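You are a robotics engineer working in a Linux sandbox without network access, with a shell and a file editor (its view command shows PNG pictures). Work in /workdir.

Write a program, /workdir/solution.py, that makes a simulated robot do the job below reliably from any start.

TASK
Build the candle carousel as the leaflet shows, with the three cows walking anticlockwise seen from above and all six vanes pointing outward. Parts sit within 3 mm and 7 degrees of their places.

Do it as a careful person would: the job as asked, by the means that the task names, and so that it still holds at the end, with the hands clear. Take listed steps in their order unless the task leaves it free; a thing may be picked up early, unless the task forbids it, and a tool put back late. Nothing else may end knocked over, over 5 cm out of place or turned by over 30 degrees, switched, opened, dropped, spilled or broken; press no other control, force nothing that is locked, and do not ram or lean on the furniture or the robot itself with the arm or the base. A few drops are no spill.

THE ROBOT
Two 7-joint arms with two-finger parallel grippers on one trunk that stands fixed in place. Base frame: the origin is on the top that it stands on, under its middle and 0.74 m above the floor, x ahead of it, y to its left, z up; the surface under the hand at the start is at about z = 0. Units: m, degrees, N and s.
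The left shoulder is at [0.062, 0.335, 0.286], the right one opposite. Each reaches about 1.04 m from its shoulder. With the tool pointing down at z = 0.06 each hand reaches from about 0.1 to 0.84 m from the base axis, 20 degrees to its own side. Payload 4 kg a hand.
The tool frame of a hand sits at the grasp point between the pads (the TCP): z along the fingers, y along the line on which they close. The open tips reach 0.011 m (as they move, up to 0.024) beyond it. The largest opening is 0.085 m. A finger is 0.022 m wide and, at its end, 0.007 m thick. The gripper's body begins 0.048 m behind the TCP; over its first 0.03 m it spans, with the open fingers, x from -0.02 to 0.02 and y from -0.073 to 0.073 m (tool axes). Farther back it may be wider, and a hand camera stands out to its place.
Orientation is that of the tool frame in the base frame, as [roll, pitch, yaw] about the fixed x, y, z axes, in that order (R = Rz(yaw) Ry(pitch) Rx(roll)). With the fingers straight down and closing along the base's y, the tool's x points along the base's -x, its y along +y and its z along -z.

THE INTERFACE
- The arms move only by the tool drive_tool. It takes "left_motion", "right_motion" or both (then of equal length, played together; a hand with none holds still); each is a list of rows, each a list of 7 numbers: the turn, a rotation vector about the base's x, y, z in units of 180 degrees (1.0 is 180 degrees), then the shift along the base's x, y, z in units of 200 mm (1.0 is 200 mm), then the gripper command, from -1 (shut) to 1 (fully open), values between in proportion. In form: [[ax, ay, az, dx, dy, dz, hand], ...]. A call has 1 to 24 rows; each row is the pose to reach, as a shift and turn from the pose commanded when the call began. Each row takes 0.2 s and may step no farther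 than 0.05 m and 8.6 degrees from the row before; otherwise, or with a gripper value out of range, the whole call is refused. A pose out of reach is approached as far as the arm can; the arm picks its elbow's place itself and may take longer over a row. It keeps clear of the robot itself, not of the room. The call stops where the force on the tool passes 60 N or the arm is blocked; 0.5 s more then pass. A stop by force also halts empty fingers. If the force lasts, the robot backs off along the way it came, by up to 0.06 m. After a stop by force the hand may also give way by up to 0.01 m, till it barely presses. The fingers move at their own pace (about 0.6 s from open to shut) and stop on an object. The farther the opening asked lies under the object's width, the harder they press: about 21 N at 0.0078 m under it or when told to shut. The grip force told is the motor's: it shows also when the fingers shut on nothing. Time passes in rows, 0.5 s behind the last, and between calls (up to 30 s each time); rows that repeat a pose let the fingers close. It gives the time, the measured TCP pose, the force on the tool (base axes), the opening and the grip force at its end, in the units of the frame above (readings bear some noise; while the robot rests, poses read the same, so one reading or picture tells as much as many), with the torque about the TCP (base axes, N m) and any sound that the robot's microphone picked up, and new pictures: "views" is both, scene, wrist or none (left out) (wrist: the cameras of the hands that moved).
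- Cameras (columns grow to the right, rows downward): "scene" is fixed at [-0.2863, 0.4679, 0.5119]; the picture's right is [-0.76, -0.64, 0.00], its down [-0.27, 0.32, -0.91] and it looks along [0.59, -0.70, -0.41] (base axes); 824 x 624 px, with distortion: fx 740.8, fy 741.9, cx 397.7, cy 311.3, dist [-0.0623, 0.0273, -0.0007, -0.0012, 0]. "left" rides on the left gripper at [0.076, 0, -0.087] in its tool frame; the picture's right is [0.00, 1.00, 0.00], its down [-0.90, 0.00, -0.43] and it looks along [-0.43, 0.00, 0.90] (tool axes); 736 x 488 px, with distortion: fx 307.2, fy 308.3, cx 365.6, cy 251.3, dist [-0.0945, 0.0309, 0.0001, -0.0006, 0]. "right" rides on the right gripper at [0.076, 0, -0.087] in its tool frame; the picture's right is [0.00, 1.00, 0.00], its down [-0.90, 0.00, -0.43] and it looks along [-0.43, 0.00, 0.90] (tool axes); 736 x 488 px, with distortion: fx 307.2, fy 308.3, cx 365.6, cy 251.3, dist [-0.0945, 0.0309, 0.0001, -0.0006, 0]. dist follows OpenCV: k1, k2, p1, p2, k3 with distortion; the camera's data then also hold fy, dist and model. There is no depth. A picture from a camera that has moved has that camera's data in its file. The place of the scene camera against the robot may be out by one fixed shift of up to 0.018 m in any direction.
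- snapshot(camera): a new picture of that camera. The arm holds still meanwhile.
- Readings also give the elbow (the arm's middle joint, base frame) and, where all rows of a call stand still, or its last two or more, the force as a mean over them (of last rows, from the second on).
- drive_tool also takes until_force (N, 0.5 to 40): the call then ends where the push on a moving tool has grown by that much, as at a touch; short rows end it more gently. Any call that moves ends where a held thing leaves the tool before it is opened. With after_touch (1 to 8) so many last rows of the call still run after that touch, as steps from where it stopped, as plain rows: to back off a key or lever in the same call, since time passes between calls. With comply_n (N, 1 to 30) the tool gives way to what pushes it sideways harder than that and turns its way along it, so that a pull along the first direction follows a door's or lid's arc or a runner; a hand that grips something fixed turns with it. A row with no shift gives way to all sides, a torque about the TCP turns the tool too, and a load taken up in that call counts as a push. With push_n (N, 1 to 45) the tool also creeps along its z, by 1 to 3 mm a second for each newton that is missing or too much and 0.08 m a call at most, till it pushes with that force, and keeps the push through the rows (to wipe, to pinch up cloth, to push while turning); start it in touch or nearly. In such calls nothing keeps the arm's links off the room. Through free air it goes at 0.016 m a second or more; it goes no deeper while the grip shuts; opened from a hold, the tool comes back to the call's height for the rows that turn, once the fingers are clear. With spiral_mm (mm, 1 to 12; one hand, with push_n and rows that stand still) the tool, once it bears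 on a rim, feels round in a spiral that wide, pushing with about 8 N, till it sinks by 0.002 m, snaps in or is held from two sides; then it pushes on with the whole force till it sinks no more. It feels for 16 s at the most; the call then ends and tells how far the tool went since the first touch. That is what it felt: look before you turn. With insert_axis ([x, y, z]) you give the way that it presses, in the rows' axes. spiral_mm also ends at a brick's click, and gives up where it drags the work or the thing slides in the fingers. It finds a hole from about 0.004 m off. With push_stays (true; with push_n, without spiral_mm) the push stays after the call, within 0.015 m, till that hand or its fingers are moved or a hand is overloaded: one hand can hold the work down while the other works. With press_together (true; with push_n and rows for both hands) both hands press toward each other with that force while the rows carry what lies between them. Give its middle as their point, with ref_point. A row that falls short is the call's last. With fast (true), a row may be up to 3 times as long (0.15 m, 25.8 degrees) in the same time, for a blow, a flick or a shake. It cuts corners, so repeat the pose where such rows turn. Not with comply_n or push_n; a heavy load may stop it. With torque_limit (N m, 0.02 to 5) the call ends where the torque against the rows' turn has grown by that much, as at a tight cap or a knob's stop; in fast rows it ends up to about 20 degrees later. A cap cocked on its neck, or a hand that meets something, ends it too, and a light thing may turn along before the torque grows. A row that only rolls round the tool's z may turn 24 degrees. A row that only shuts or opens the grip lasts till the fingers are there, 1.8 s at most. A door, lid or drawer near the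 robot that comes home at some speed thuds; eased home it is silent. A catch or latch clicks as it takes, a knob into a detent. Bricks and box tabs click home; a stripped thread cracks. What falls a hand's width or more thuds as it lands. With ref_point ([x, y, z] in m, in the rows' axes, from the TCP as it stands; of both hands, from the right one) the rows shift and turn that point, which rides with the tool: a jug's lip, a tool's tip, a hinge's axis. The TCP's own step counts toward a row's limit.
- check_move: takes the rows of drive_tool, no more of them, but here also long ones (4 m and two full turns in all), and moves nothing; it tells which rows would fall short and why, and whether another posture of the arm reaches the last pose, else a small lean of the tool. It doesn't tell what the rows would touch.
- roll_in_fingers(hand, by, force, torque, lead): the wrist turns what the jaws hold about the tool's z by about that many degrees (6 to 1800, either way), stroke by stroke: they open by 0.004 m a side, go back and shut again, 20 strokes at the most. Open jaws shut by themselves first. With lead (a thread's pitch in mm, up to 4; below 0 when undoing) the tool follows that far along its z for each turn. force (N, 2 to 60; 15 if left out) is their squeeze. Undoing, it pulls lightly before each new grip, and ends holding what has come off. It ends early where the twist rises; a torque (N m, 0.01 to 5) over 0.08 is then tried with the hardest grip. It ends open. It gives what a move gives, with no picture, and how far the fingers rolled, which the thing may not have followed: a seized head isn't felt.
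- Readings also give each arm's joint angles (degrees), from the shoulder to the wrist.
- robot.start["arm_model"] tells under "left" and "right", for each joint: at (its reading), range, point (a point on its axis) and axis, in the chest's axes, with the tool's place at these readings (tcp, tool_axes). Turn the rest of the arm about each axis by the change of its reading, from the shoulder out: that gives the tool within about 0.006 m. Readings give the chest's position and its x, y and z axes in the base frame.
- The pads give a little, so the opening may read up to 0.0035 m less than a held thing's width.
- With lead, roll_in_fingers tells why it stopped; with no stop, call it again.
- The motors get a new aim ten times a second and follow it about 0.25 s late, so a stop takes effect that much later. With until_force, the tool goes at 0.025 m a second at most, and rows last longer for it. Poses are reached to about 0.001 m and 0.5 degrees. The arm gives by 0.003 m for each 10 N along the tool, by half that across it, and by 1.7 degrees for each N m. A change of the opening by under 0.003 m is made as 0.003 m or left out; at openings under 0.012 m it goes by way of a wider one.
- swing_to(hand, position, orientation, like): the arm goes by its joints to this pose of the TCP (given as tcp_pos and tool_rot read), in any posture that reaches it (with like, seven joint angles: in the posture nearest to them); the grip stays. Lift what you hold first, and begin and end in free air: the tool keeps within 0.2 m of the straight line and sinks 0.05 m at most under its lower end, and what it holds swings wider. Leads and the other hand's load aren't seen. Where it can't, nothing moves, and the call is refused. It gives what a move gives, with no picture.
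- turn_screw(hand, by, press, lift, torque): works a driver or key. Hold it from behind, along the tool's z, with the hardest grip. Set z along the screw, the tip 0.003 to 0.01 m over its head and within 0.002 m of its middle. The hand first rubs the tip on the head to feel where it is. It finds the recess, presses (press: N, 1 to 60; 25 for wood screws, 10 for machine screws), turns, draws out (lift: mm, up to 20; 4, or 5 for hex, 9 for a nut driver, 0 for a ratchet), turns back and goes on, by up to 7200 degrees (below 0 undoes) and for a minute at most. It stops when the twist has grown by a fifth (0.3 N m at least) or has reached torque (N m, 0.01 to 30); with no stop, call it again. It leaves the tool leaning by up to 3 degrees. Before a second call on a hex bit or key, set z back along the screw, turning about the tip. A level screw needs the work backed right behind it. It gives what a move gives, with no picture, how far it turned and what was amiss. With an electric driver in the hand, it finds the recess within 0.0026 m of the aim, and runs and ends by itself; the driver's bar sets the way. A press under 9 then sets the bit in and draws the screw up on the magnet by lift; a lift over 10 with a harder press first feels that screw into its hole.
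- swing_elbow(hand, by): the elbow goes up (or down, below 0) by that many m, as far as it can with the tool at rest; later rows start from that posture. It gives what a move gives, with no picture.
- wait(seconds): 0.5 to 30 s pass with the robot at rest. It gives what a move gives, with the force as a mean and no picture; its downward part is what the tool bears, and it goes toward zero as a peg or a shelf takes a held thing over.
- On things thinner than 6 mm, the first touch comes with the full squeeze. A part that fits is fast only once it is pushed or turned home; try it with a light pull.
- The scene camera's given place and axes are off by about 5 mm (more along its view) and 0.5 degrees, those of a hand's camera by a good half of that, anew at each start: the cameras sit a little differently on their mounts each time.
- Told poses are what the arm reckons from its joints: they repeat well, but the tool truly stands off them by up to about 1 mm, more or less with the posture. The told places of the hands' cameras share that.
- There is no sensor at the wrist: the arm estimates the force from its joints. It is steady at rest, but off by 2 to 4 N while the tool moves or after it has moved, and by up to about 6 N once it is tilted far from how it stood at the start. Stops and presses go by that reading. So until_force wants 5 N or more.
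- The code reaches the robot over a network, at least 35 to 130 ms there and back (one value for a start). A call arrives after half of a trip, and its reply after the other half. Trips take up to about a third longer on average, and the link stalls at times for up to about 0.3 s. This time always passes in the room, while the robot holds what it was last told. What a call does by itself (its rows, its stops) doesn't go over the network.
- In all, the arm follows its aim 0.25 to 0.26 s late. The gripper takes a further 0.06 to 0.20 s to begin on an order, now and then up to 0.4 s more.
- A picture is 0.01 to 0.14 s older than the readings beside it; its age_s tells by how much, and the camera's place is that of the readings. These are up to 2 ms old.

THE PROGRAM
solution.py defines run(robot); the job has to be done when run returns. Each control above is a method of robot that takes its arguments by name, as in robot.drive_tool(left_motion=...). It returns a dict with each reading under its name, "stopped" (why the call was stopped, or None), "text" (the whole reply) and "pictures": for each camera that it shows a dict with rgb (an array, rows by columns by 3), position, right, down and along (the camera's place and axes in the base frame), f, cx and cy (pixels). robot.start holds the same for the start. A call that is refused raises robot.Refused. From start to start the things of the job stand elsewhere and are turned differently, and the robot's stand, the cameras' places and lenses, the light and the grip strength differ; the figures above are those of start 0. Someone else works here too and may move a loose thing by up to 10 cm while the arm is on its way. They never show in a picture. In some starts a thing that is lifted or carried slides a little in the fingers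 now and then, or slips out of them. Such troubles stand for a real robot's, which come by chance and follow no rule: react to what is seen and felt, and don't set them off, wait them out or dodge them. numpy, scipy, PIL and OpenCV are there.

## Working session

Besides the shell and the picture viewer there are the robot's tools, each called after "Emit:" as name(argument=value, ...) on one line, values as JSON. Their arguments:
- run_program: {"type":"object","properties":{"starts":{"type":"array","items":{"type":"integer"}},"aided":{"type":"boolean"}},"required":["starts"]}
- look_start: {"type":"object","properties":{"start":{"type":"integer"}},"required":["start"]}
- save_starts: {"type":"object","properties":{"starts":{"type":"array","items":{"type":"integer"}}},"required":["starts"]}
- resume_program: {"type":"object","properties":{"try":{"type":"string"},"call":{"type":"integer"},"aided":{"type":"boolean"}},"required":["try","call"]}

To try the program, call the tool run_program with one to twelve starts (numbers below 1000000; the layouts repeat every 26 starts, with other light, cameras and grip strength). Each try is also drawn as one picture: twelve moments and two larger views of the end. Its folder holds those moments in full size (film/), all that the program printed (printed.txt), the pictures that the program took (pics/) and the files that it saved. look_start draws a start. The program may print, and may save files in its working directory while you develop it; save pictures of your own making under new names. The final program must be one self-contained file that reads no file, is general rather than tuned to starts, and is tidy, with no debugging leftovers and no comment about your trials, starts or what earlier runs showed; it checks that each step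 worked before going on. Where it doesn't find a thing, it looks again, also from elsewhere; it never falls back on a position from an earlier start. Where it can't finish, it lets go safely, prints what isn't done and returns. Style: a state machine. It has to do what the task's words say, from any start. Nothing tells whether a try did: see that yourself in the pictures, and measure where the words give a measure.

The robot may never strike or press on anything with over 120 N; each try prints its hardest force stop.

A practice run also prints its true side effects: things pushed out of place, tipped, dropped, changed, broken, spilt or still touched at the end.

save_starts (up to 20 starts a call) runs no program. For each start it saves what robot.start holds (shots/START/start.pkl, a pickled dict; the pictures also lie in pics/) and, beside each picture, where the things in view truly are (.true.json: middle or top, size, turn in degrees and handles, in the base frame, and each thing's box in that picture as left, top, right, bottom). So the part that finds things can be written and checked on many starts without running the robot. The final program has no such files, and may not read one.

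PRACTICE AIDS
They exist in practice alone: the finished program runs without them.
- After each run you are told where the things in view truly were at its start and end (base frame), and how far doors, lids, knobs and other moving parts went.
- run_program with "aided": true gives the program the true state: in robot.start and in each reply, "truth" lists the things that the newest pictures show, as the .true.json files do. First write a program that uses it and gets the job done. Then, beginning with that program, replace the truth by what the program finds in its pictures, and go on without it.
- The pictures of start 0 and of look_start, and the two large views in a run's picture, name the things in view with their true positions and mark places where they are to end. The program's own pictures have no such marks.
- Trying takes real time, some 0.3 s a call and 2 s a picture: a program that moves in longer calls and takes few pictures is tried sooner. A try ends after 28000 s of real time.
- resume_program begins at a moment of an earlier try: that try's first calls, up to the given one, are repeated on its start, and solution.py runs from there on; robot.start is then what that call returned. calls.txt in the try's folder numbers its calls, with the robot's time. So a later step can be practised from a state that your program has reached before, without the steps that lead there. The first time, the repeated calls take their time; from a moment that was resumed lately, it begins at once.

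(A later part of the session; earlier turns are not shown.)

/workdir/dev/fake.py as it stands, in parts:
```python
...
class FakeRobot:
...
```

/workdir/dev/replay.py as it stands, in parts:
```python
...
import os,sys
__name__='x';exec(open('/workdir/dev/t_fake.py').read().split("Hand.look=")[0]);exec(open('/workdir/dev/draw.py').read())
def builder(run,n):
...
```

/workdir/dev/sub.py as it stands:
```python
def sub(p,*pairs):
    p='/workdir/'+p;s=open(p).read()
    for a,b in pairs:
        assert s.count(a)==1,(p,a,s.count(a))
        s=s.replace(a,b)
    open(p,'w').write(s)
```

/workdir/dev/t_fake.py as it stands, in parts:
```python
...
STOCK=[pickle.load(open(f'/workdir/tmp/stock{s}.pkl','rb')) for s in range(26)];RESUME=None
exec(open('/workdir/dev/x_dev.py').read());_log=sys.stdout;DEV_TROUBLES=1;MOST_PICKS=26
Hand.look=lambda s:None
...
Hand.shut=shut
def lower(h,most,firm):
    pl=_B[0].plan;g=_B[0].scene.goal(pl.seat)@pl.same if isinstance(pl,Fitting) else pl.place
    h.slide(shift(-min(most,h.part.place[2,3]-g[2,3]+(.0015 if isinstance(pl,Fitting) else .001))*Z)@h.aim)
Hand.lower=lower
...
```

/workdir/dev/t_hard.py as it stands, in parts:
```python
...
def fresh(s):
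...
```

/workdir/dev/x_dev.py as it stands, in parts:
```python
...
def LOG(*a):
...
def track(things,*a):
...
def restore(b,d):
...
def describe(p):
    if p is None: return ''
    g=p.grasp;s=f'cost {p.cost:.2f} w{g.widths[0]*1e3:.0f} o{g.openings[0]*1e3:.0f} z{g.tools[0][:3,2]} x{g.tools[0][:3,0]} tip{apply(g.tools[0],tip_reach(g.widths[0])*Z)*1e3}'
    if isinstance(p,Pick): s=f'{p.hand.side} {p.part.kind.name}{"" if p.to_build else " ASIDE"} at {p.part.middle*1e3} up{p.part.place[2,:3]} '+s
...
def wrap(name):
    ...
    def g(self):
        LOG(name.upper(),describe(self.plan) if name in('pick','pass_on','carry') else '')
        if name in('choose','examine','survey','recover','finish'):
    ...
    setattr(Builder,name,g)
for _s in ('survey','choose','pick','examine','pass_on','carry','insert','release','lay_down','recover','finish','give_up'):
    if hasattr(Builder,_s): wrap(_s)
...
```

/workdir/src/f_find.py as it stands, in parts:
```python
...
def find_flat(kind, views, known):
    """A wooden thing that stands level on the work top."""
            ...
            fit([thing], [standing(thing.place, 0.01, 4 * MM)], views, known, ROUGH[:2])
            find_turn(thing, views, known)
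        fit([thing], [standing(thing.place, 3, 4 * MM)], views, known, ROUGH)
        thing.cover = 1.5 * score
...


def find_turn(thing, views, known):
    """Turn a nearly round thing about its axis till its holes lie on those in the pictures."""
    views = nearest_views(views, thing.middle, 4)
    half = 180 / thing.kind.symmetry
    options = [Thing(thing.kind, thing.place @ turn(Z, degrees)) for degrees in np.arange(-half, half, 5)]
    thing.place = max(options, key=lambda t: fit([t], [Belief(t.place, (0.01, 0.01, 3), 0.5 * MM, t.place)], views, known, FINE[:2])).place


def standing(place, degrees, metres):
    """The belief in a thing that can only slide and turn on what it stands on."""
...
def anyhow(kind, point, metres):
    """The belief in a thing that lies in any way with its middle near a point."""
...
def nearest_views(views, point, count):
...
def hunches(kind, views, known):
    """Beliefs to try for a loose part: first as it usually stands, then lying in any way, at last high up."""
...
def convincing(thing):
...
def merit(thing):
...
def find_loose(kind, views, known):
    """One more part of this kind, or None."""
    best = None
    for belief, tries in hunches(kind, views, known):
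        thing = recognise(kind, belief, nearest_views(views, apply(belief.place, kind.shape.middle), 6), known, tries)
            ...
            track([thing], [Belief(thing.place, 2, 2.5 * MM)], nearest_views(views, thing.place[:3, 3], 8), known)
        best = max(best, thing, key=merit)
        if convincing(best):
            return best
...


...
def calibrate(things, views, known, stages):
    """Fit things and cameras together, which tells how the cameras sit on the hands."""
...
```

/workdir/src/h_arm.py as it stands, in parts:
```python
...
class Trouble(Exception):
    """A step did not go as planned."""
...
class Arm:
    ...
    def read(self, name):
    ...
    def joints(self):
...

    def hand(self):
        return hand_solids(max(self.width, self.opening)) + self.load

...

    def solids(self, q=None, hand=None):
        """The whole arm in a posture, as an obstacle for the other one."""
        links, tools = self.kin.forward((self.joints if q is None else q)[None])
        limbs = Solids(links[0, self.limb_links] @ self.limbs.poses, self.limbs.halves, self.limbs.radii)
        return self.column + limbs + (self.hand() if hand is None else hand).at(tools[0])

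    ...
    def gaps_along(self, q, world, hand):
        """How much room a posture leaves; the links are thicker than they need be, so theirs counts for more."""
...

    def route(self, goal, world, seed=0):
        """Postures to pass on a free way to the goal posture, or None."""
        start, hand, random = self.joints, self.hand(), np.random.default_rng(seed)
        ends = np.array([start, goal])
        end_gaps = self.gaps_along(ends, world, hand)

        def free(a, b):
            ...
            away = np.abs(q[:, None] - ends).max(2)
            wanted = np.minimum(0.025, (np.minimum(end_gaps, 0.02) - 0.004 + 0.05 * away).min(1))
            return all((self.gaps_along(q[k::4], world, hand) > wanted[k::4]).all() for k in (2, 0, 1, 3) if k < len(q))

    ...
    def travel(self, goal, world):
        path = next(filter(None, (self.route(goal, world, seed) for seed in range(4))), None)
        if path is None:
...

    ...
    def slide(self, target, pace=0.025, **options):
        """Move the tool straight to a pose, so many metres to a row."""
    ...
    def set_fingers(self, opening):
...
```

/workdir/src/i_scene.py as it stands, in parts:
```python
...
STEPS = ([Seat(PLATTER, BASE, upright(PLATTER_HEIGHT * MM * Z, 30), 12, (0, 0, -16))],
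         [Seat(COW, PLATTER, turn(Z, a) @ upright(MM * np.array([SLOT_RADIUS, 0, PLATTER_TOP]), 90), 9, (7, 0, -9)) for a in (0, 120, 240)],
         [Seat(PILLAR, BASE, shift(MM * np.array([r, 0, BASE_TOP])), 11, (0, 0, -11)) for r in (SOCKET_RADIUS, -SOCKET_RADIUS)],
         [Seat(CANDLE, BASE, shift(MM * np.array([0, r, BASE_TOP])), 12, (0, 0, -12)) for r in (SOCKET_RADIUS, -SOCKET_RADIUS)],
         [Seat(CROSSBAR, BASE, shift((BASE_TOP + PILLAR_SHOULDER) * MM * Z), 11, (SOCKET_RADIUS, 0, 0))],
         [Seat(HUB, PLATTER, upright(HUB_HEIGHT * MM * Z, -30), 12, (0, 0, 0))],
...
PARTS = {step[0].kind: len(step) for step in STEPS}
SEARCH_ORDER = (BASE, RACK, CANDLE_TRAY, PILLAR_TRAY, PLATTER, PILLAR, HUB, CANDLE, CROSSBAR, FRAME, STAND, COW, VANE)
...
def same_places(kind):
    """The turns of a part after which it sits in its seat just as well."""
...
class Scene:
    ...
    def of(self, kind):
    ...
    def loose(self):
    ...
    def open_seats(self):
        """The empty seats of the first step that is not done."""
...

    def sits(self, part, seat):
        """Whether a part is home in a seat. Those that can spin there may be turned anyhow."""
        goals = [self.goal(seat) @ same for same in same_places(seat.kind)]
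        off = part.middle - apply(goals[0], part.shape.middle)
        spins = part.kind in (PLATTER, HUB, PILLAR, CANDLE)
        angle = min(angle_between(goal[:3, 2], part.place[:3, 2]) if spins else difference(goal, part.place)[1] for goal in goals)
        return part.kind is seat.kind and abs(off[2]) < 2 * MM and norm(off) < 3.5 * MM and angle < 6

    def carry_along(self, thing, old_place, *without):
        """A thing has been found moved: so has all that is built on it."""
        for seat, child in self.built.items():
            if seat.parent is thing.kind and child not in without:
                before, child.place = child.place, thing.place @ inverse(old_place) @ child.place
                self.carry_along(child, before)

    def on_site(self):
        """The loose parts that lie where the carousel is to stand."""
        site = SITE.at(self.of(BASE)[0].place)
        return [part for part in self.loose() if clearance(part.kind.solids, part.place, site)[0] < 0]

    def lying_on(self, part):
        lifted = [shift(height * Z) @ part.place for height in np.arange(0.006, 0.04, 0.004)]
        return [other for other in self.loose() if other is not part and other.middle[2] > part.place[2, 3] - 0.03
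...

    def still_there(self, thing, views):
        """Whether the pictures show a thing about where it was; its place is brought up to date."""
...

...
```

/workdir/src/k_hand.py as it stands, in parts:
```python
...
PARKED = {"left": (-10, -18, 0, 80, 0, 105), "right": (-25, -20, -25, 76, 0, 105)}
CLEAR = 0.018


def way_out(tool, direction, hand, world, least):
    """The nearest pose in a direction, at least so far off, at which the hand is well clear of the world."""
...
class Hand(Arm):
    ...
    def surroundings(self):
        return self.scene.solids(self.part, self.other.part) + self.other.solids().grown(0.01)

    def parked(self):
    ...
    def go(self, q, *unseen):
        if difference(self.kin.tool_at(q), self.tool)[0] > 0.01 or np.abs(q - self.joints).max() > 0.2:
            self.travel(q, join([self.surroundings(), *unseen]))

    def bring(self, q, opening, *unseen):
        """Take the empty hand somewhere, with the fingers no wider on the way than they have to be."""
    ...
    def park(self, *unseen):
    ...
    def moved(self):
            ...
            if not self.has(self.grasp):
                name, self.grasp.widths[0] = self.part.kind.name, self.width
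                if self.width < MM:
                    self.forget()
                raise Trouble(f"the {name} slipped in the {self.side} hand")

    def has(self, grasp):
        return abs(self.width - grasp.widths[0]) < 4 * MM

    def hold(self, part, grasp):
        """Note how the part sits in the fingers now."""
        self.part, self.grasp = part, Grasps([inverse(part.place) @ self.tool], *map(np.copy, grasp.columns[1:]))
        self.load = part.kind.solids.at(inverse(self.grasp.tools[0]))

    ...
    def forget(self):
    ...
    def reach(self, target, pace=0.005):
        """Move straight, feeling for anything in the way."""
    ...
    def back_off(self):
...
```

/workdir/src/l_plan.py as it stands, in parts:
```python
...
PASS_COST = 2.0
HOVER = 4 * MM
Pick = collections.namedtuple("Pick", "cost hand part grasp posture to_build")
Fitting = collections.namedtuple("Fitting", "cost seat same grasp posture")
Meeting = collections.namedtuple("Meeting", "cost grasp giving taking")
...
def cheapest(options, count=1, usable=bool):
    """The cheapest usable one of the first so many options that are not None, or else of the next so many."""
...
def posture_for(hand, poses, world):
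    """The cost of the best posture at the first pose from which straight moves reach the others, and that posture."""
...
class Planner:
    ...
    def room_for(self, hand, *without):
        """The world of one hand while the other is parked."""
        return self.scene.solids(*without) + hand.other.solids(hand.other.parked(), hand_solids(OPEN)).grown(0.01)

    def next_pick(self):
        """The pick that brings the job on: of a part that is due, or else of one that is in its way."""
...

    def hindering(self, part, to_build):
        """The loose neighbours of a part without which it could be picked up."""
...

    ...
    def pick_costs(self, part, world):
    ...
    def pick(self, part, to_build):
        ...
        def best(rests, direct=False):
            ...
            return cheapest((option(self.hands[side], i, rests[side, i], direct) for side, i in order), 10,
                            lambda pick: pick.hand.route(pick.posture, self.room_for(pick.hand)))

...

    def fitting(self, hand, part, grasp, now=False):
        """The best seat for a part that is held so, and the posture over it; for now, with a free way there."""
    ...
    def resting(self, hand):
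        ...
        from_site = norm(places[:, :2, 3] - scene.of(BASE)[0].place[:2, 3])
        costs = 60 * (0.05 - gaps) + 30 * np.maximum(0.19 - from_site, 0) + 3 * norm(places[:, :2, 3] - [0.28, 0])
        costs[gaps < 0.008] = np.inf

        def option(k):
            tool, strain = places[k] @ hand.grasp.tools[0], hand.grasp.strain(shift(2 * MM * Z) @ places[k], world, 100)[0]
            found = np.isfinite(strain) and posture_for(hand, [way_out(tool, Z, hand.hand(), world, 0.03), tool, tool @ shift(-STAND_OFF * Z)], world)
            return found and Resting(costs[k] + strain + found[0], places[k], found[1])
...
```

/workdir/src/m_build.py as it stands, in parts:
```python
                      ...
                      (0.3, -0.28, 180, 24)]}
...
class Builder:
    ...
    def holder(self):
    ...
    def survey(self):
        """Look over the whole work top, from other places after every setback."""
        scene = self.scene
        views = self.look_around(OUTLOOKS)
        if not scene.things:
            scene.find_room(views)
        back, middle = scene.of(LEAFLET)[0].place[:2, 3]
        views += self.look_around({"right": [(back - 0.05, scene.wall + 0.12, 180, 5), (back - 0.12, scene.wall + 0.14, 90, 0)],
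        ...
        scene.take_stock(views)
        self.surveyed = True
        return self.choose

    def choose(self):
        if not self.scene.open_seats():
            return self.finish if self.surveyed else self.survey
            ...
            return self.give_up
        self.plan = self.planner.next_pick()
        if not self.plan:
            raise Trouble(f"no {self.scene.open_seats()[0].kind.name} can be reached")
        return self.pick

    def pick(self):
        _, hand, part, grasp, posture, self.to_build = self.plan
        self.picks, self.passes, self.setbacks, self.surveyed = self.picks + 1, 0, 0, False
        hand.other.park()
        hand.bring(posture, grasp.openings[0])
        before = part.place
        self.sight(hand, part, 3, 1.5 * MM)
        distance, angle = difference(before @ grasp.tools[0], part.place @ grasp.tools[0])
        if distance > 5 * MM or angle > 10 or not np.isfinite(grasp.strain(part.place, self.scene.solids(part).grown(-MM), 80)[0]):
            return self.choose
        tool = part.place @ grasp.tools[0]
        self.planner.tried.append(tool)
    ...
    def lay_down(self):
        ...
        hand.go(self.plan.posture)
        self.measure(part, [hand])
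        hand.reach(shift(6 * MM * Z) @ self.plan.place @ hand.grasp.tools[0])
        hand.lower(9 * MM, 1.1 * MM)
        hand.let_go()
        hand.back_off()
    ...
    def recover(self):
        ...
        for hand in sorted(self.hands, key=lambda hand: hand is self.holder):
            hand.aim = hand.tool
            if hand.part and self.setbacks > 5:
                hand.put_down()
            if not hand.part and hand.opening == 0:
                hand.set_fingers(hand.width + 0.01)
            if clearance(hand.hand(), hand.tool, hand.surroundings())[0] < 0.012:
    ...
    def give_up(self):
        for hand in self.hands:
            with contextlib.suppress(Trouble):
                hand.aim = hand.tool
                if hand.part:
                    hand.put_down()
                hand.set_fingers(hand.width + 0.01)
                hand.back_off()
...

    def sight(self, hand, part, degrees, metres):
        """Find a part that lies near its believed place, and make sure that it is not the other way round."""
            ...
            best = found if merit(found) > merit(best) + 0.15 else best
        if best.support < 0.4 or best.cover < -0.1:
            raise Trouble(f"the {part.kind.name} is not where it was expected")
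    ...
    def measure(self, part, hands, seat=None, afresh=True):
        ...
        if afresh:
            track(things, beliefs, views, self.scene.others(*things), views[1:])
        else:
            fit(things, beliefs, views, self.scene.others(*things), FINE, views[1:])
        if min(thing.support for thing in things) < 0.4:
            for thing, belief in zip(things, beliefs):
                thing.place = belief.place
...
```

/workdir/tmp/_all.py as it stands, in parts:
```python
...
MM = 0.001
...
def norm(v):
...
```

```bash
cd /workdir && cat > tmp/e1.py <<'EOF'
exec(open('dev/sub.py').read())
# ---- finder
sub('src/f_find.py',
('''            find_turn(thing, views, known)
        fit([thing], [standing''','''            find_turn([thing], views, known)
        fit([thing], [standing'''),
('''def find_turn(thing, views, known):
    """Turn a nearly round thing about its axis till its holes lie on those in the pictures."""
    views = nearest_views(views, thing.middle, 4)
    half = 180 / thing.kind.symmetry
    options = [Thing(thing.kind, thing.place @ turn(Z, degrees)) for degrees in np.arange(-half, half, 5)]
    thing.place = max(options, key=lambda t: fit([t], [Belief(t.place, (0.01, 0.01, 3), 0.5 * MM, t.place)], views, known, FINE[:2])).place
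''','''def find_turn(things, views, known):
    """Turn a nearly round thing about its axis till its holes, and the things in them, lie on those in the pictures."""
    views, axes = nearest_views(views, things[0].middle, 4), things[0].place
    half = 180 if things[1:] else 180 / things[0].kind.symmetry

    def turned(degrees):
        trial = [Thing(thing.kind, axes @ turn(Z, degrees) @ inverse(axes) @ thing.place) for thing in things]
        fit(trial, [Belief(thing.place, (0.01, 0.01, 3), 0.5 * MM, axes) for thing in trial], views, known, FINE[:2])
        return sum(thing.support for thing in trial) + 0.1 * len(things[1:]) * (degrees == 0), trial

    for thing, best in zip(things, max(map(turned, np.arange(-half, half, 5)), key=lambda option: option[0])[1]):
        thing.place = best.place
'''),
('''    best = None
    for belief, tries in hunches(kind, views, known):''','''    best, ground = None, join([TABLE] + [thing.solids() for thing in known if thing.kind not in (LEAFLET, PANE_RACK)])
    for belief, tries in hunches(kind, views, known):'''),
('''            find_turn(thing, views, known)
            track([thing]''','''            find_turn([thing], views, known)
            track([thing]'''),
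('''        best = max(best, thing, key=merit)
        if convincing''','''        if thing and clearance(kind.solids, thing.place, ground)[0] < 5 * MM:
            best = max(best, thing, key=merit)
        if convincing'''),
('"""One more part of this kind, or None."""','"""One more part of this kind that rests on something, or None."""'))
# ---- scene
s=open('src/i_scene.py').read()
a=s.index('    def sits(');b=s.index('    def carry_along(')
s=s[:a]+'''    def sits(self, part, seat):
        """Whether a part is home in a seat, within the play that it has there. Those that can spin may be turned anyhow."""
        goal, spins = self.goal(seat), part.kind in (PLATTER, HUB, PILLAR, CANDLE)
        misses = [inverse(goal) @ part.place @ inverse(same) for same in same_places(seat.kind)]
        return part.kind is seat.kind and any(
            abs(miss[2, 3]) < 2.5 * MM and norm(miss[:3, 3]) < 4 * MM
            and (angle_between(Z, miss[:3, 2]) < 6 if spins else difference(np.eye(4), miss)[1] < 11) for miss in misses)

    def riders(self, thing, kinds=PARTS):
        """The parts of these kinds that are built on a thing."""
        return [part for seat, part in self.built.items() if seat.parent is thing.kind and seat.kind in kinds]

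    def carousel(self, last_kind=VANE):
        """The room that the carousel will take once the parts of this kind are built in."""
        places, solids = {BASE: self.of(BASE)[0].place}, []
        for seat in itertools.chain(*STEPS):
            if last_kind not in places or seat.kind is last_kind:
                places[seat.kind] = places[seat.parent] @ seat.offset
                solids.append(seat.kind.solids.at(places[seat.kind]))
        return join(solids)

'''+s[b:]
a=s.index('    def carry_along(');b=s.index('    def on_site(')
s=s[:a]+'''    def carry_along(self, thing, old_place, *without):
        """A thing has been found moved: so has all that is built on it."""
        for rider in self.riders(thing):
            if rider not in without:
                before, rider.place = rider.place, thing.place @ inverse(old_place) @ rider.place
                self.carry_along(rider, before)

'''+s[b:]
a=s.index('    def still_there(')
s=s[:a]+'''    def missing(self):
        return [kind for kind, count in PARTS.items() if len(self.of(kind)) < count]

    def still_there(self, thing, views):
        """Whether the pictures show a thing about where it was; its place is brought up to date.
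        A part that is built in may be hidden by the others, so it takes plain signs to give it up."""
        others = self.others(thing)
        if thing.kind not in PARTS:
            found = Thing(thing.kind, thing.place)
            there = fit([found], [standing(thing.place, 2, 2 * MM)], views, others, ROUGH) > 0.4
        else:
            found = recognise(thing.kind, Belief(thing.place, 2, MM, shift(thing.middle)), nearest_views(views, thing.middle, 8), others, 0)
            if thing in self.built.values():
                return not found or found.support > 0.5 or found.cover > -0.5
            there = found and found.support > 0.5 and (merit(found) > -0.15 or found.support > 0.6 and found.cover > -0.3)
        if there:
            before, thing.place, thing.support = thing.place, found.place, found.support
            self.carry_along(thing, before)
        return there

    def follow_carousel(self, views):
        """Find the base again if it has been moved, and see how far the platter and the hub have spun."""
        base = self.of(BASE)[0]
        if not self.still_there(base, views):
            before, found = base.place, find_flat(BASE, views, [thing for thing in self.others(base) if thing.kind not in PARTS])
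            base.place = min(found.place, found.place @ turn(Z, 180), key=lambda place: difference(before, place)[1])
            self.carry_along(base, before)
        for rotor in self.riders(base, [PLATTER]) + [part for part in self.built.values() if part.kind is HUB]:
            spinning, before = [rotor, *self.riders(rotor, (COW, VANE))], rotor.place
            find_turn(spinning, views, self.others(*spinning))
            self.carry_along(rotor, before, *spinning)

    def take_stock(self, views):
        """Keep what is still in its place, look for the rest, and note which parts are built in."""
        if self.built:
            self.follow_carousel(views)
        for thing in [thing for kind in SEARCH_ORDER for thing in self.of(kind)]:
            if not self.still_there(thing, views):
                self.things.remove(thing)
        self.built = {seat: part for seat, part in self.built.items() if part in self.things}
        kept = len(self.things)
        for kind in SEARCH_ORDER:
            while len(self.of(kind)) < PARTS.get(kind, 1):
                thing = self.find(kind, views)
                if not thing:
                    break
                self.things.append(thing)
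        for k, thing in list(enumerate(self.things))[kept:]:
            if thing.kind in (COW, VANE) and merit(thing) < 0.3:
                again = recognise(thing.kind, anyhow(thing.kind, thing.middle, 0.008), nearest_views(views, thing.middle, 6), self.others(thing), 6000)
                self.things[k] = max(thing, again, key=merit)
        if not self.built:
            calibrate([thing for thing in self.things if thing.support > 0.6 and thing.kind is not PANE_RACK], views, self.things, FINE[:1])
        for seat in itertools.chain(*STEPS):
            if seat not in self.built and (seat.parent is BASE or any(built.kind is seat.parent for built in self.built)):
                self.built.update((seat, part) for part in self.loose() if self.sits(part, seat))

    def find(self, kind, views):
        if kind not in PARTS:
            return find_flat(kind, views, self.things)
        lying = find_flat(kind, views, self.things) if kind is CROSSBAR else None
        options = [lying if convincing(lying) else max(lying, find_loose(kind, views, self.things), key=merit)]
        for seat in self.open_seats():
            seated = Thing(seat.kind, self.goal(seat))
            if seat.kind is kind and not any(self.sits(part, seat) for part in self.of(kind)) and self.still_there(seated, views):
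                options.append(seated)
        return max(options, key=lambda thing: thing.support if thing else -1)
'''
open('src/i_scene.py','w').write(s)
# ---- arm and hand
sub('src/h_arm.py',
('''wanted = np.minimum(0.025, (np.minimum(end_gaps, 0.02) - 0.004 + 0.05 * away).min(1))''',
 '''wanted = np.clip((np.minimum(end_gaps, 0.02) - 0.004 + 0.05 * away).min(1), -0.003, 0.025)'''))
sub('src/k_hand.py',
('''                name, self.grasp.widths[0] = self.part.kind.name, self.width
                if self.width < MM:
                    self.forget()
                raise Trouble(f"the {name} slipped in the {self.side} hand")

    def has(self, grasp):
        return abs(self.width - grasp.widths[0]) < 4 * MM
''','''                raise Trouble(f"the {self.part.kind.name} slipped in the {self.side} hand")

    def has(self, grasp):
        return self.width > EMPTY and abs(self.width - grasp.widths[0]) < 4 * MM

    def grip_again(self):
        """Let the fingers finish shutting on a part that has slipped; if it is gone, it has to be looked for."""
        part, grasp = self.part, self.grasp
        self.forget()
        self.set_fingers(0)
        if self.width > EMPTY:
            self.hold(part, grasp)
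        else:
            self.scene.things.remove(part)
'''),
('''        self.part, self.grasp = part, Grasps([inverse(part.place) @ self.tool], *map(np.copy, grasp.columns[1:]))
''','''        self.part, self.grasp = part, Grasps([inverse(part.place) @ self.tool], [self.width], *grasp.columns[2:])
'''),
('CLEAR = 0.018\n','CLEAR, EMPTY = 0.018, 0.6 * MM\n'))
# ---- planner
s=open('src/l_plan.py').read()
a=s.index('    def next_pick(');b=s.index('    def hindering(')
s=s[:a]+'''    def next_move(self):
        """What brings the job on: clearing the site and what the carousel would hem in, then fetching a part that is due."""
        scene, kind = self.scene, self.scene.open_seats()[0].kind
        on_site, due = scene.on_site(), [part for part in scene.loose() if part.kind is kind]
        if not due:
            raise Trouble(f"no {kind.name} was found")
        if len(on_site) > 1 or on_site and on_site[0] not in due:
            return self.fetch(on_site, False)
        return self.fetch([part for part in scene.loose() if part not in due and self.hemmed_in(part)], False) or self.fetch(on_site or due, True)

    def hemmed_in(self, part):
        """Whether a part lies so near the base that it will be hard to get at when its turn comes."""
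        if norm(part.middle - self.scene.of(BASE)[0].middle) > 0.18:
            return False
        fixed = self.scene.solids(*self.scene.loose())
        now, later = (self.pick_costs(part, world).min() for world in (fixed, fixed + self.scene.carousel(part.kind)))
        return later > 1.9 and (later > now + 0.5 or np.isinf(now))

    def fetch(self, parts, to_build):
        """The pick that gets hold of one of these parts, or else the pick or drag that helps to free one."""
        scene, centre = self.scene, self.scene.of(BASE)[0].middle
        covering = [other for part in parts for other in scene.lying_on(part)]
        free = sorted((part for part in parts if not scene.lying_on(part)),
                      key=lambda part: self.pick_costs(part, scene.solids(part)).min() + 10 * norm(part.middle - centre))
        hindering = (other for part in parts for other in self.hindering(part, to_build))
        return (cheapest((self.pick(part, to_build) for part in free), 2)
                or cheapest(self.pick(part, False) for part in itertools.chain(covering, hindering, parts))
                or cheapest(map(self.drag, covering + parts)))

'''+s[b:]
s=s.replace('''    def fitting(self, hand, part, grasp, now=False):''','''    def drag(self, part):
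        """How to draw a part that cannot be gripped to where it can, with the shut fingers pressed on it."""
        scene, pads = self.scene, hand_solids(0)
        beside = join([scene.room()] + [thing.solids() for thing in scene.others(part)])
        world, touch = TABLE + beside, min(clearance(part.kind.solids, part.place, beside)[0], 2 * MM) - 1.5 * MM
        ways = [length * level(degrees) for degrees in range(0, 360, 20) for length in (0.025, 0.05)]
        ways = [way for way in ways if clearance(part.kind.solids, [shift(k / 5 * way) @ part.place for k in range(1, 6)], beside).min() > touch]
        gains = [min(self.pick_costs(Thing(part.kind, shift(way) @ part.place), world + scene.carousel(part.kind)).min(), 8)
                 - 60 * clearance(part.kind.solids, shift(way) @ part.place, beside, 0.04)[0] for way in ways]
        leans = [(0, 0)] + list(itertools.product((18, 32), range(0, 360, 45)))
        over = shift(apply(part.place, part.shape.pieces[0].mean(0)) + 0.03 * Z)
        tools = np.array([over @ turn(level(about_axis), lean) @ turn(Z, heading) @ turn(X, 180) @ shift(-tip_reach(0) * Z)
                          for lean, about_axis in leans for heading in range(0, 360, 30)])
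        for _ in range(6):
            tools[:, 2, 3] -= clearance(pads, tools, part.solids())
        room = np.min([clearance(pads, tools @ shift(-step * Z), world, 0.012) for step in (0, 0.025, STAND_OFF)], 0)

        def options(way, gain):
            gaps = np.min([room] + [clearance(pads, shift(share * way) @ tools, world, 0.012) for share in (0.5, 1)], 0)
            costs = gain + 0.004 / np.maximum(gaps, MM) + (np.arccos(-tools[:, 2, 2].clip(-1, 1)) / 0.5) ** 2
            return [(cost, way, tool, hand) for cost, tool in zip(costs[gaps > 2 * MM], tools[gaps > 2 * MM]) for hand in self.hands]

        def option(cost, way, tool, hand):
            entry = way_out(tool, -tool[:3, 2], pads, scene.solids(), STAND_OFF)
            found = posture_for(hand, [entry, tool, shift(way) @ tool, shift(way + 0.04 * Z) @ tool], self.room_for(hand, part))
            return found and Drag(cost + found[0], hand, part, tool, found[1], way)

        order = sorted((each for k in np.argsort(gains)[:5] for each in options(ways[k], gains[k])), key=lambda each: each[0])
        return cheapest(itertools.starmap(option, order), 8, lambda drag: drag.hand.route(drag.posture, self.room_for(drag.hand)))

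    def fitting(self, hand, part, grasp, now=False):''')
s=s.replace('''Fitting = collections''','''Drag = collections.namedtuple("Drag", "cost hand part tool posture way")
Fitting = collections''')
s=s.replace('''            tool, strain = places[k] @ hand.grasp.tools[0], hand.grasp.strain(shift(2 * MM * Z) @ places[k], world, 100)[0]
''','''            tool, strain = places[k] @ hand.grasp.tools[0], hand.grasp.strain(shift(2 * MM * Z) @ places[k], later, 100)[0]
''').replace('''        costs[gaps < 0.008] = np.inf

''','''        costs[gaps < 0.008] = np.inf
        later = world + scene.carousel()

''')
open('src/l_plan.py','w').write(s)
# ---- states
sub('src/m_build.py',
('''        scene = self.scene
        views = self.look_around(OUTLOOKS)
''','''        scene = self.scene
        for hand in self.hands if scene.things else ():
            hand.park()
        views = self.look_around(OUTLOOKS)
'''),
('''        self.surveyed = True
        return self.choose
''','''        self.surveyed = True
        if scene.missing() and self.troubles < 2:
            raise Trouble(f"a {scene.missing()[0].name} was not found")
        return self.choose
'''),
('''        self.plan = self.planner.next_pick()
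        if not self.plan:
            raise Trouble(f"no {self.scene.open_seats()[0].kind.name} can be reached")
        return self.pick

    def pick(self):
        _, hand, part, grasp, posture, self.to_build = self.plan
        self.picks, self.passes, self.setbacks, self.surveyed = self.picks + 1, 0, 0, False
        hand.other.park()
        hand.bring(posture, grasp.openings[0])
        before = part.place
        self.sight(hand, part, 3, 1.5 * MM)
        distance, angle = difference(before @ grasp.tools[0], part.place @ grasp.tools[0])
        if distance > 5 * MM or angle > 10 or not np.isfinite(grasp.strain(part.place, self.scene.solids(part).grown(-MM), 80)[0]):
            return self.choose
''','''        self.plan = self.planner.next_move()
        if not self.plan:
            raise Trouble(f"no {self.scene.open_seats()[0].kind.name} can be reached")
        self.picks, self.passes, self.setbacks, self.surveyed = self.picks + 1, 0, 0, False
        return self.drag if isinstance(self.plan, Drag) else self.pick

    def drag(self):
        """Draw a part out of a tight place."""
        _, hand, part, tool, posture, way = self.plan
        tips = inverse(part.place) @ tool
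        if self.approach(hand, posture, 0, part, tips):
            hand.reach(part.place @ tips @ shift(-STAND_OFF * Z))
            hand.reach(shift(4 * MM * Z) @ part.place @ tips)
            hand.lower(9 * MM, 1.1 * MM)
            hand.slide(shift(way) @ hand.aim, 0.004, until_force=8)
            part.place = shift(way * norm((hand.tool - tool)[:2, 3]) / norm(way)) @ part.place
            hand.back_off()
            self.sight(hand, part, 20, 6 * MM)
        return self.choose

    def pick(self):
        _, hand, part, grasp, posture, self.to_build = self.plan
        if not self.approach(hand, posture, grasp.openings[0], part, grasp.tools[0]):
            return self.choose
        if not np.isfinite(grasp.strain(part.place, self.scene.solids(part).grown(-MM), 80)[0]):
            return self.choose
'''),
('''        self.measure(part, [hand])
        hand.reach(shift(6 * MM * Z) @ self.plan.place @ hand.grasp.tools[0])
        hand.lower(9 * MM, 1.1 * MM)
''','''        with contextlib.suppress(Trouble):
            self.measure(part, [hand])
        if not hand.slide(shift(6 * MM * Z) @ self.plan.place @ hand.grasp.tools[0], 0.005, until_force=6):
            hand.lower(12 * MM, 1.1 * MM)
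'''),
('''            hand.aim = hand.tool
            if hand.part and self.setbacks > 5:
''','''            hand.aim = hand.tool
            if hand.part:
                hand.grip_again()
            if hand.part and self.setbacks > 5:
'''),
('''    def sight(self, hand, part, degrees, metres):''','''    def approach(self, hand, posture, opening, part, tool):
        """Bring a hand over a part and tell whether that lies as the plan had it."""
        hand.other.park()
        hand.bring(posture, opening)
        before = part.place
        self.sight(hand, part, 3, 1.5 * MM)
        distance, angle = difference(before @ tool, part.place @ tool)
        return distance < 5 * MM and angle < 10

    def sight(self, hand, part, degrees, metres):'''),
('''        if best.support < 0.4 or best.cover < -0.1:''','''        if best.support < 0.5 or best.cover < -0.1:'''),
('''            track(things, beliefs, views, self.scene.others(*things), views[1:])
        else:''','''            track(things, beliefs, views, self.scene.others(*things), views[1:])
            if holder and part.support < 0.6:
                track(things, [holder.belief(4 * doubt), *beliefs[1:]], views, self.scene.others(*things), views[1:])
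        else:'''),
('''        if min(thing.support for thing in things) < 0.4:
''','''        if min(thing.support for thing in things) < 0.5:
'''))
EOF
python3 tmp/e1.py && sed -i "s/for _s in ('survey','choose','pick',/for _s in ('survey','choose','drag','pick',/" dev/x_dev.py && python3 - <<'EOF'
exec(open('/workdir/dev/sub.py').read())
sub('/workdir/dev/x_dev.py',("    g=p.grasp;s=","    if isinstance(p,Drag): return f'{p.hand.side} {p.part.kind.name} at {p.part.middle*1e3} way {p.way*1e3} cost {p.cost:.2f} z{p.tool[:3,2]}'\n    g=p.grasp;s="),
("in('pick','pass_on','carry')","in('pick','drag','pass_on','carry')"),
("pl=_B[0].plan;g=_B[0].scene.goal(pl.seat)@pl.same if isinstance(pl,Fitting) else pl.place\n        LOG('   step',(self.part.place[:3,3]-g[:3,3])*1e3,","pl=_B[0].plan;g=_B[0].scene.goal(pl.seat)@pl.same if isinstance(pl,Fitting) else pl.tool if isinstance(pl,Drag) else pl.place\n        LOG('   step',((self.part.place if self.part else self.tool)[:3,3]-g[:3,3])*1e3,"))
sub('/workdir/dev/t_fake.py',("def lower(h,most,firm):\n","def lower(h,most,firm):\n    if not h.part: return h.slide(shift(-.004*Z)@h.aim)\n"))
EOF
cat dev/fake.py | head -30; export OPENBLAS_NUM_THREADS=1; (timeout 570 python3 dev/t_fake.py 4 16 > tmp/o1.txt 2>&1 &) ; timeout 560 python3 dev/t_fake.py 8 1 > tmp/o2.txt 2>&1; sleep 10; cat tmp/o1.txt tmp/o2.txt
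```

```text
# kinematic stand-in for the robot, to catch errors before a try
class FakeRobot:
    class Refused(Exception): pass
    def __init__(s,n):
        s.start=load_start(n); s.start['truth']=json.load(open(f'/workdir/shots/{n%26}/pics/000_scene.true.json'))['things']
        s.K={h:Kinematics(s.start['arm_model'][h],shift(s.start['chest position'])) for h in('left','right')}
        s.q={h:np.radians(s.start[h+'_joint angles']) for h in s.K}; s.n=0; s.w={h:.085 for h in s.K}
    def reply(s):
        o={'stopped':None,'text':'','clock':0,'pictures':{}}; s.n+=1
        for h in s.K:
            T=s.K[h].tool_at(s.q[h]); o[h+'_tcp_pos']=T[:3,3]; o[h+'_tool_rot']=Rotation.from_matrix(T[:3,:3]).as_euler('xyz',degrees=True); o[h+'_joint angles']=np.degrees(s.q[h]); o[h+'_gripper_width']=s.w[h]; o[h+'_wrist_force']=[0,0,0]; o[h+'_elbow']=apply(s.K[h].forward(s.q[h][None])[0][0,2],s.K[h].points[3])
        return o
    def swing_to(s,hand,position,orientation,like): s.q[hand]=np.radians(like); return s.reply()
    def drive_tool(s,**k):
        for h in s.K:
            if h+'_motion' in k:
                T0=s.K[h].tool_at(s.q[h])
                for r in k[h+'_motion']:
                    T=pose(Rotation.from_rotvec(np.array(r[:3])*np.pi).as_matrix()@T0[:3,:3],T0[:3,3]+.2*np.array(r[3:6])); s.q[h]=s.K[h].solve(T,s.q[h][None])[0][0]; s.w[h]=(r[6]+1)*.0425 if r[6]>-1 else s.w[h]
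        return s.reply()
    def snapshot(s,camera):
        o=s.reply(); d=dict(s.start['pictures'][camera])
        if camera!='scene':
            T=s.K[camera].tool_at(s.q[camera])@CAMERA; d.update(position=T[:3,3],right=T[:3,0],down=T[:3,1],along=T[:3,2])
        o['pictures']={camera:d}; return o
def resume(path):
    d=pickle.load(open('/workdir/'+path,'rb'));s=int(path.split('start')[1].split('/')[0]);r=FakeRobot(s);r.start.update(d['reading'])
    r.q={h:np.radians(r.start[h+'_joint angles']) for h in r.K};r.w={h:r.start[h+'_gripper_width'] for h in r.K}
    b=_B[0]=Builder(r);restore(b,d);return b,getattr(b,d['name'])
Traceback (most recent call last):
  File "/workdir/dev/t_fake.py", line 23, in <module>
    try: run(FakeRobot(s))
         ~~~^^^^^^^^^^^^^^
  File "<string>", line 101, in run
  File "/workdir/tmp/_all.py", line 2190, in run
    state = state()
  File "<string>", line 81, in g
  File "/workdir/tmp/_all.py", line 2233, in drag
    hand.lower(9 * MM, 1.1 * MM)
    ~~~~~~~~~~^^^^^^^^^^^^^^^^^^
  File "/workdir/dev/t_fake.py", line 17, in lower
    pl=_B[0].plan;g=_B[0].scene.goal(pl.seat)@pl.same if isinstance(pl,Fitting) else pl.place
                                                                                     ^^^^^^^^
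AttributeError: 'Drag' object has no attribute 'place'
== 4     picks 18 aside 3 passes 4 lay 3
Traceback (most recent call last):
  File "/workdir/dev/t_fake.py", line 23, in <module>
    try: run(FakeRobot(s))
         ~~~^^^^^^^^^^^^^^
  File "<string>", line 101, in run
  File "/workdir/tmp/_all.py", line 2190, in run
    state = state()
  File "<string>", line 81, in g
  File "/workdir/tmp/_all.py", line 2233, in drag
    hand.lower(9 * MM, 1.1 * MM)
    ~~~~~~~~~~^^^^^^^^^^^^^^^^^^
  File "/workdir/dev/t_fake.py", line 17, in lower
    pl=_B[0].plan;g=_B[0].scene.goal(pl.seat)@pl.same if isinstance(pl,Fitting) else pl.place
                                                                                     ^^^^^^^^
AttributeError: 'Drag' object has no attribute 'place'
== 16     picks 1 aside 1 passes 0 lay 1
== 8 Setback: the right arm has no free way.
Not built in: 1 x platter, 3 x cow, 2 x pillar, 2 x candle, 1 x crossbar, 1 x hub, 6 x vane
built 0 troubles 1 calls 5 real 21
    picks 0 aside 0 passes 0 lay 0
== 1 Setback: the left arm has no free way.
Not built in: 1 x vane
built 15 troubles 1 calls 474 real 255
    picks 19 aside 3 passes 7 lay 3Traceback (most recent call last):
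  File "<stdin>", line 2, in <module>
  File "<string>", line 2, in sub
FileNotFoundError: [Errno 2] No such file or directory: '/workdir//workdir/dev/x_dev.py'
```

```bash
cd /workdir && python3 - <<'EOF'
exec(open('/workdir/dev/sub.py').read())
sub('dev/x_dev.py',("    g=p.grasp;s=","    if isinstance(p,Drag): return f'{p.hand.side} {p.part.kind.name} at {p.part.middle*1e3} way {p.way*1e3} cost {p.cost:.2f} z{p.tool[:3,2]}'\n    g=p.grasp;s="),
("in('pick','pass_on','carry')","in('pick','drag','pass_on','carry')"),
("pl=_B[0].plan;g=_B[0].scene.goal(pl.seat)@pl.same if isinstance(pl,Fitting) else pl.place\n        LOG('   step',(self.part.place[:3,3]-g[:3,3])*1e3,","pl=_B[0].plan;g=_B[0].scene.goal(pl.seat)@pl.same if isinstance(pl,Fitting) else pl.tool if isinstance(pl,Drag) else pl.place\n        LOG('   step',((self.part.place if self.part else self.tool)[:3,3]-g[:3,3])*1e3,"))
sub('dev/t_fake.py',("def lower(h,most,firm):\n","def lower(h,most,firm):\n    if not h.part: return h.slide(shift(-.004*Z)@h.aim)\n"))
EOF
tail -5 tmp/fake/start8/log.txt | cut -c1-200; grep -v -E "step|ENTER" tmp/fake/start1/log.txt | tail -8 | cut -c1-200
```

```text
[0 0s 0r] CHOOSE 
[0 0s 9r] DRAG 
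[0 0s 15r] TROUBLE the right arm has no free way
[0 0s 15r] GIVE_UP 
[5 0s 21r] END 0
[442 0s 230r] PICK left vane at [359.94 277.07   7.97] up[-0.13 -0.72  0.69] cost 10.31 w77 o85 z[ 0.    0.71 -0.71] x[ 0.   -0.71 -0.71] tip[33.45 -3.18  4.46]
[451 0s 230r] EXAMINE 
[451 0s 235r] PASS_ON cost 8.65 w2 o16 z[0.5  0.76 0.41] x[ 0.87 -0.44 -0.23] tip[52.   -4.59  7.76]
[461 0s 236r] EXAMINE 
[461 0s 241r] PASS_ON cost 4.84 w10 o24 z[ 0.  0. -1.] x[1. 0. 0.] tip[11.    0.    3.25]
[464 0s 248r] TROUBLE the left arm has no free way
[464 0s 248r] GIVE_UP 
[474 0s 255r] END 15
```

```bash
cd /workdir && cat > tmp/e1.py <<'EOF'
exec(open('dev/sub.py').read())
sub('src/h_arm.py',
('''    def solids(self, q=None, hand=None):
        """The whole arm in a posture, as an obstacle for the other one."""''','''    def solids(self, q=None, hand=None, margin=0.0):
        """The whole arm in a posture, as an obstacle for the other one."""'''),
('''        return self.column + limbs + (self.hand()''','''        return (self.column + limbs).grown(margin) + (self.hand()'''),
('''    def route(self, goal, world, seed=0):
        """Postures to pass on a free way to the goal posture, or None."""
        start, hand, random = self.joints, self.hand(), np.random.default_rng(seed)
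''','''    def route(self, goal, world, opening=OPEN, seed=0):
        """Postures to pass on a free way to the goal posture, with the fingers no wider than so, or None."""
        start, hand, random = self.joints, self.hand(opening), np.random.default_rng(seed)
'''),
('''    def hand(self):
        return hand_solids(max(self.width, self.opening)) + self.load''','''    def hand(self, widest=OPEN):
        return hand_solids(min(max(self.width, self.opening), widest)) + self.load'''),
('self.route(goal, world, seed) for seed','self.route(goal, world, seed=seed) for seed'))
sub('src/k_hand.py',('self.other.solids().grown(0.01)','self.other.solids(margin=0.01)'))
sub('src/l_plan.py',('hand.other.solids(hand.other.parked(), hand_solids(OPEN)).grown(0.01)','hand.other.solids(hand.other.parked(), hand_solids(OPEN), 0.01)'),
('pick.hand.route(pick.posture, self.room_for(pick.hand))','pick.hand.route(pick.posture, self.room_for(pick.hand), pick.grasp.openings[0])'),
('drag.hand.route(drag.posture, self.room_for(drag.hand))','drag.hand.route(drag.posture, self.room_for(drag.hand), 0)'))
sub('dev/fake.py',("s.w[h]=(r[6]+1)*.0425 if r[6]>-1 else s.w[h]","s.w[h]=(r[6]+1)*.0425 if r[6]>-1 or isinstance(_B[0].plan,Drag) else s.w[h]"))
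EOF
python3 tmp/e1.py; cat > tmp/t1.py <<'EOF'
import sys
sys.argv=['x'];exec(open('/workdir/dev/t_hard.py').read())
for s in range(26):
    b=_B[0]=Builder(FakeRobot(s));restore(b,STOCK[s])
    print(s,[round(1e3*h.gaps_along(h.joints[None],h.surroundings(),h.hand())[0]) for h in b.hands],[round(1e3*h.gaps_along(h.joints[None],h.surroundings()+UNSEEN+UNSEEN_LEAFLETS,h.hand())[0]) for h in b.hands],end='; ')
EOF
export OPENBLAS_NUM_THREADS=1; python3 tmp/t1.py
```

```text
0 [30, -1] [30, -1]; 1 [30, 17] [30, 17]; 2 [30, 2] [30, 2]; 3 [30, 30] [30, 30]; 4 [30, 30] [30, 30]; 5 [30, 30] [30, 30]; 6 [30, 30] [30, 30]; 7 [30, 11] [30, 11]; 8 [30, -6] [30, -6]; 9 [30, 28] [30, 28]; 10 [30, 10] [30, 10]; 11 [30, 15] [30, 15]; 12 [30, 30] [30, 30]; 13 [30, 30] [30, 30]; 14 [30, 14] [30, 14]; 15 [30, 30] [30, 30]; 16 [30, 10] [30, 10]; 17 [30, 15] [30, 15]; 18 [30, -1] [30, -1]; 19 [30, 30] [30, 30]; 20 [30, 2] [30, 2]; 21 [30, 5] [30, 5]; 22 [30, 30] [30, 30]; 23 [30, 14] [30, 14]; 24 [30, 22] [30, 22]; 25 [30, 9] [30, 9]; 
```

```bash
cd /workdir && cat > tmp/e1.py <<'EOF'
exec(open('dev/sub.py').read())
sub('src/h_arm.py',
('''wanted = np.clip((np.minimum(end_gaps, 0.02) - 0.004 + 0.05 * away).min(1), -0.003, 0.025)''','''wanted = np.minimum(0.025, (np.minimum(end_gaps, 0.02) - 0.004 + 0.05 * away).min(1))'''))
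sub('src/k_hand.py',('''> 0.2:
            self.travel(''','''> 0.2:
            things = join([TABLE] + [thing.solids() for thing in self.scene.others(self.part, self.other.part)])
            if clearance(self.hand(), self.tool, things)[0] < -3 * MM:
                raise Trouble(f"the {self.side} hand is not clear of the things round it")
            self.travel('''))
EOF
python3 tmp/e1.py; export OPENBLAS_NUM_THREADS=1; (timeout 570 python3 dev/t_fake.py 4 16 > tmp/o1.txt 2>&1 &) ; timeout 560 python3 dev/t_fake.py 8 24 > tmp/o2.txt 2>&1; sleep 10; cat tmp/o1.txt tmp/o2.txt; grep -h -A3 DRAG tmp/fake/start{4,8,16,24}/log.txt | cut -c1-180
```

```text
== 4 Not built in: 1 x vane
built 15 troubles 0 calls 486 real 221
    picks 18 aside 3 passes 4 lay 3
== 8 The carousel is built.
built 16 troubles 0 calls 452 real 180
    picks 16 aside 0 passes 4 lay 0
== 24 The carousel is built.
built 16 troubles 0 calls 479 real 146
    picks 17 aside 1 passes 4 lay 1
[430 0s 179r] DRAG left vane at [ 211.71 -445.47    7.6 ] way [-23.49   8.55   0.  ] cost 1.09 z[-0.22 -0.22 -0.95]
[441 0s 179r] CHOOSE 
[441 0s 186r] DRAG left vane at [ 188.26 -436.94    7.6 ] way [25.  0.  0.] cost 0.65 z[-0.22 -0.22 -0.95]
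[446 0s 186r] CHOOSE 
[446 0s 190r] DRAG left vane at [ 213.33 -436.94    7.6 ] way [-25.   0.   0.] cost 0.58 z[-0.22 -0.22 -0.95]
[451 0s 190r] CHOOSE 
[451 0s 197r] DRAG left vane at [ 188.39 -436.94    7.6 ] way [25.  0.  0.] cost 0.65 z[-0.22 -0.22 -0.95]
[456 0s 197r] CHOOSE 
[456 0s 202r] DRAG left vane at [ 213.45 -436.94    7.6 ] way [-25.   0.   0.] cost 0.58 z[-0.22 -0.22 -0.95]
[461 0s 202r] CHOOSE 
[461 0s 209r] DRAG left vane at [ 188.5  -436.94    7.6 ] way [25.  0.  0.] cost 0.66 z[-0.22 -0.22 -0.95]
[466 0s 209r] CHOOSE 
[466 0s 214r] DRAG left vane at [ 213.55 -436.94    7.6 ] way [-25.   0.   0.] cost 0.58 z[-0.22 -0.22 -0.95]
[471 0s 214r] CHOOSE 
[471 0s 221r] DRAG left vane at [ 188.58 -436.94    7.6 ] way [25.  0.  0.] cost 0.66 z[-0.22 -0.22 -0.95]
[476 0s 221r] CHOOSE 
[476 0s 221r] GIVE_UP 
[486 0s 221r] END 15
--
[0 0s 9r] DRAG left vane at [374.48  54.77   7.42] way [-38.3   32.14   0.  ] cost -0.04 z[-0.  0. -1.]
[9 0s 9r] CHOOSE 
[9 0s 11r] PICK left platter at [247.18 161.46  87.12] up[0.11 0.46 0.88] cost 0.82 w8 o22 z[ 0.  0. -1.] x[-0.5  -0.87  0.  ] tip[  0.   0. 100.]
[16 0s 11r] EXAMINE 
--
[15 0s 8r] DRAG right vane at [ 383.62 -119.6    18.08] way [  4.34 -24.62   0.  ] cost 3.34 z[ 0. -0. -1.]
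[22 0s 9r] CHOOSE 
[22 0s 11r] PICK right vane ASIDE at [ 387.97 -144.23   18.08] up[ 0.15 -0.53  0.83] cost 1.25 w10 o24 z[-0.26  0.   -0.97] x[ 0.97  0.   -0.26] tip[7.87 0.   5.77]
[28 0s 11r] EXAMINE 
--
[221 0s 71r] DRAG left candle at [ 295.66 -300.24   39.53] way [ -8.68 -49.24   0.  ] cost 0.81 z[-0.   -0.31 -0.95]
[231 0s 71r] CHOOSE 
[231 0s 95r] PICK left candle ASIDE at [ 286.99 -349.46   39.53] up[-0.02  0.06 -1.  ] cost 1.89 w14 o28 z[-0.35  0.61  0.71] x[-0.35  0.61 -0.71] tip[-2.83  4.9  39.66]
[238 0s 95r] EXAMINE 
```

```bash
cd /workdir && cat > tmp/e1.py <<'EOF'
exec(open('dev/sub.py').read())
s=open('src/l_plan.py').read()
a=s.index('    def drag(self, part):');b=s.index('        leans = [(0, 0)]')
s=s[:a]+'''    def ways_out(self, part):
        """The best few free ways to slide a part, each with what it will then cost to pick it up."""
        start, beside = part.place, join([self.scene.room()] + [thing.solids() for thing in self.scene.others(part)])
        touch = min(clearance(part.kind.solids, start, beside)[0], 2 * MM) - 1.5 * MM
        ways = [length * level(degrees) for degrees in range(0, 360, 20) for length in (0.025, 0.05, 0.09)]
        ways = [way for way in ways if clearance(part.kind.solids, [shift(k / 8 * way) @ start for k in range(1, 9)], beside).min() > touch]

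        def rough(way):
            there = Thing(part.kind, shift(way) @ start)
            return (min(self.pick_costs(there, TABLE + beside).min(), 8) - 30 * clearance(part.kind.solids, there.place, beside, 0.04)[0]
                    + 20 * norm(there.middle - TABLE_MIDDLE))

        def close(way):
            part.place = shift(way) @ start
            pick = self.pick(part, False)
            part.place = start
            return (pick.cost if pick else 8) + 10 * norm(way) + 10 * norm(part.middle + way - TABLE_MIDDLE), way

        return sorted(map(close, sorted(ways, key=rough)[:12]), key=lambda way: way[0])[:4]

    def drag(self, part):
        """How to draw a part that cannot be gripped to where it can, with the shut fingers pressed on it."""
        scene, pads, world = self.scene, hand_solids(0), self.scene.solids(part)
'''+s[b:]
s=s.replace("def options(way, gain):","def options(gain, way):").replace("for k in np.argsort(gains)[:5] for each in options(ways[k], gains[k]))","for way in self.ways_out(part) for each in options(*way))")
s=s.replace("HOVER = 4 * MM\n","HOVER = 4 * MM\nTABLE_MIDDLE = np.array([0.28, 0, 0])\n").replace("3 * norm(places[:, :2, 3] - [0.28, 0])","3 * norm(places[:, :2, 3] - TABLE_MIDDLE[:2])")
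open('src/l_plan.py','w').write(s)
EOF
python3 tmp/e1.py; cat > tmp/t1.py <<'EOF'
import sys
sys.argv=['x'];exec(open('/workdir/dev/t_hard.py').read())
for s,c in ((4,(.21,-.445)),(8,(.374,.055)),(16,(.384,-.12))):
    b=fresh(s);p=min(b.scene.of(VANE),key=lambda t:norm(t.middle[:2]-c));t=time.time()
    print(s,b.planner.ways_out(p),describe(b.planner.drag(p)),time.time()-t)
EOF
export OPENBLAS_NUM_THREADS=1; python3 tmp/t1.py
```

```text
4 [(np.float64(7.583205034820369), array([0.05, 0.02, 0.  ])), (np.float64(7.647659535277623), array([-0.04,  0.03,  0.  ])), (np.float64(7.682290270141509), array([-0.  ,  0.02,  0.  ])), (np.float64(7.735874634547762), array([-0.01,  0.02,  0.  ]))] left vane at [ 211.71 -445.47    7.6 ] way [-38.3   32.14   0.  ] cost 9.12 z[-0.22 -0.22 -0.95] 22.765778064727783
8 [(np.float64(2.9671647116570887), array([-0.02, -0.02,  0.  ])), (np.float64(2.9683781852549664), array([-0.02, -0.01,  0.  ])), (np.float64(3.0097808295548885), array([-0.03,  0.  ,  0.  ])), (np.float64(3.081788440228921), array([-0.02,  0.01,  0.  ]))] left vane at [374.48  54.77   7.42] way [-19.15 -16.07   0.  ] cost 3.71 z[-0.  0. -1.] 17.072803258895874
16 [(np.float64(3.4453513130795343), array([ 0.  , -0.02,  0.  ])), (np.float64(4.711688626022703), array([-0.  , -0.02,  0.  ])), (np.float64(4.809365643227292), array([-0.01, -0.05,  0.  ])), (np.float64(9.940605234917541), array([-0.01, -0.02,  0.  ]))] left vane at [ 383.62 -119.6    18.08] way [  4.34 -24.62   0.  ] cost 4.01 z[-0.  0. -1.] 9.067992925643921
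```

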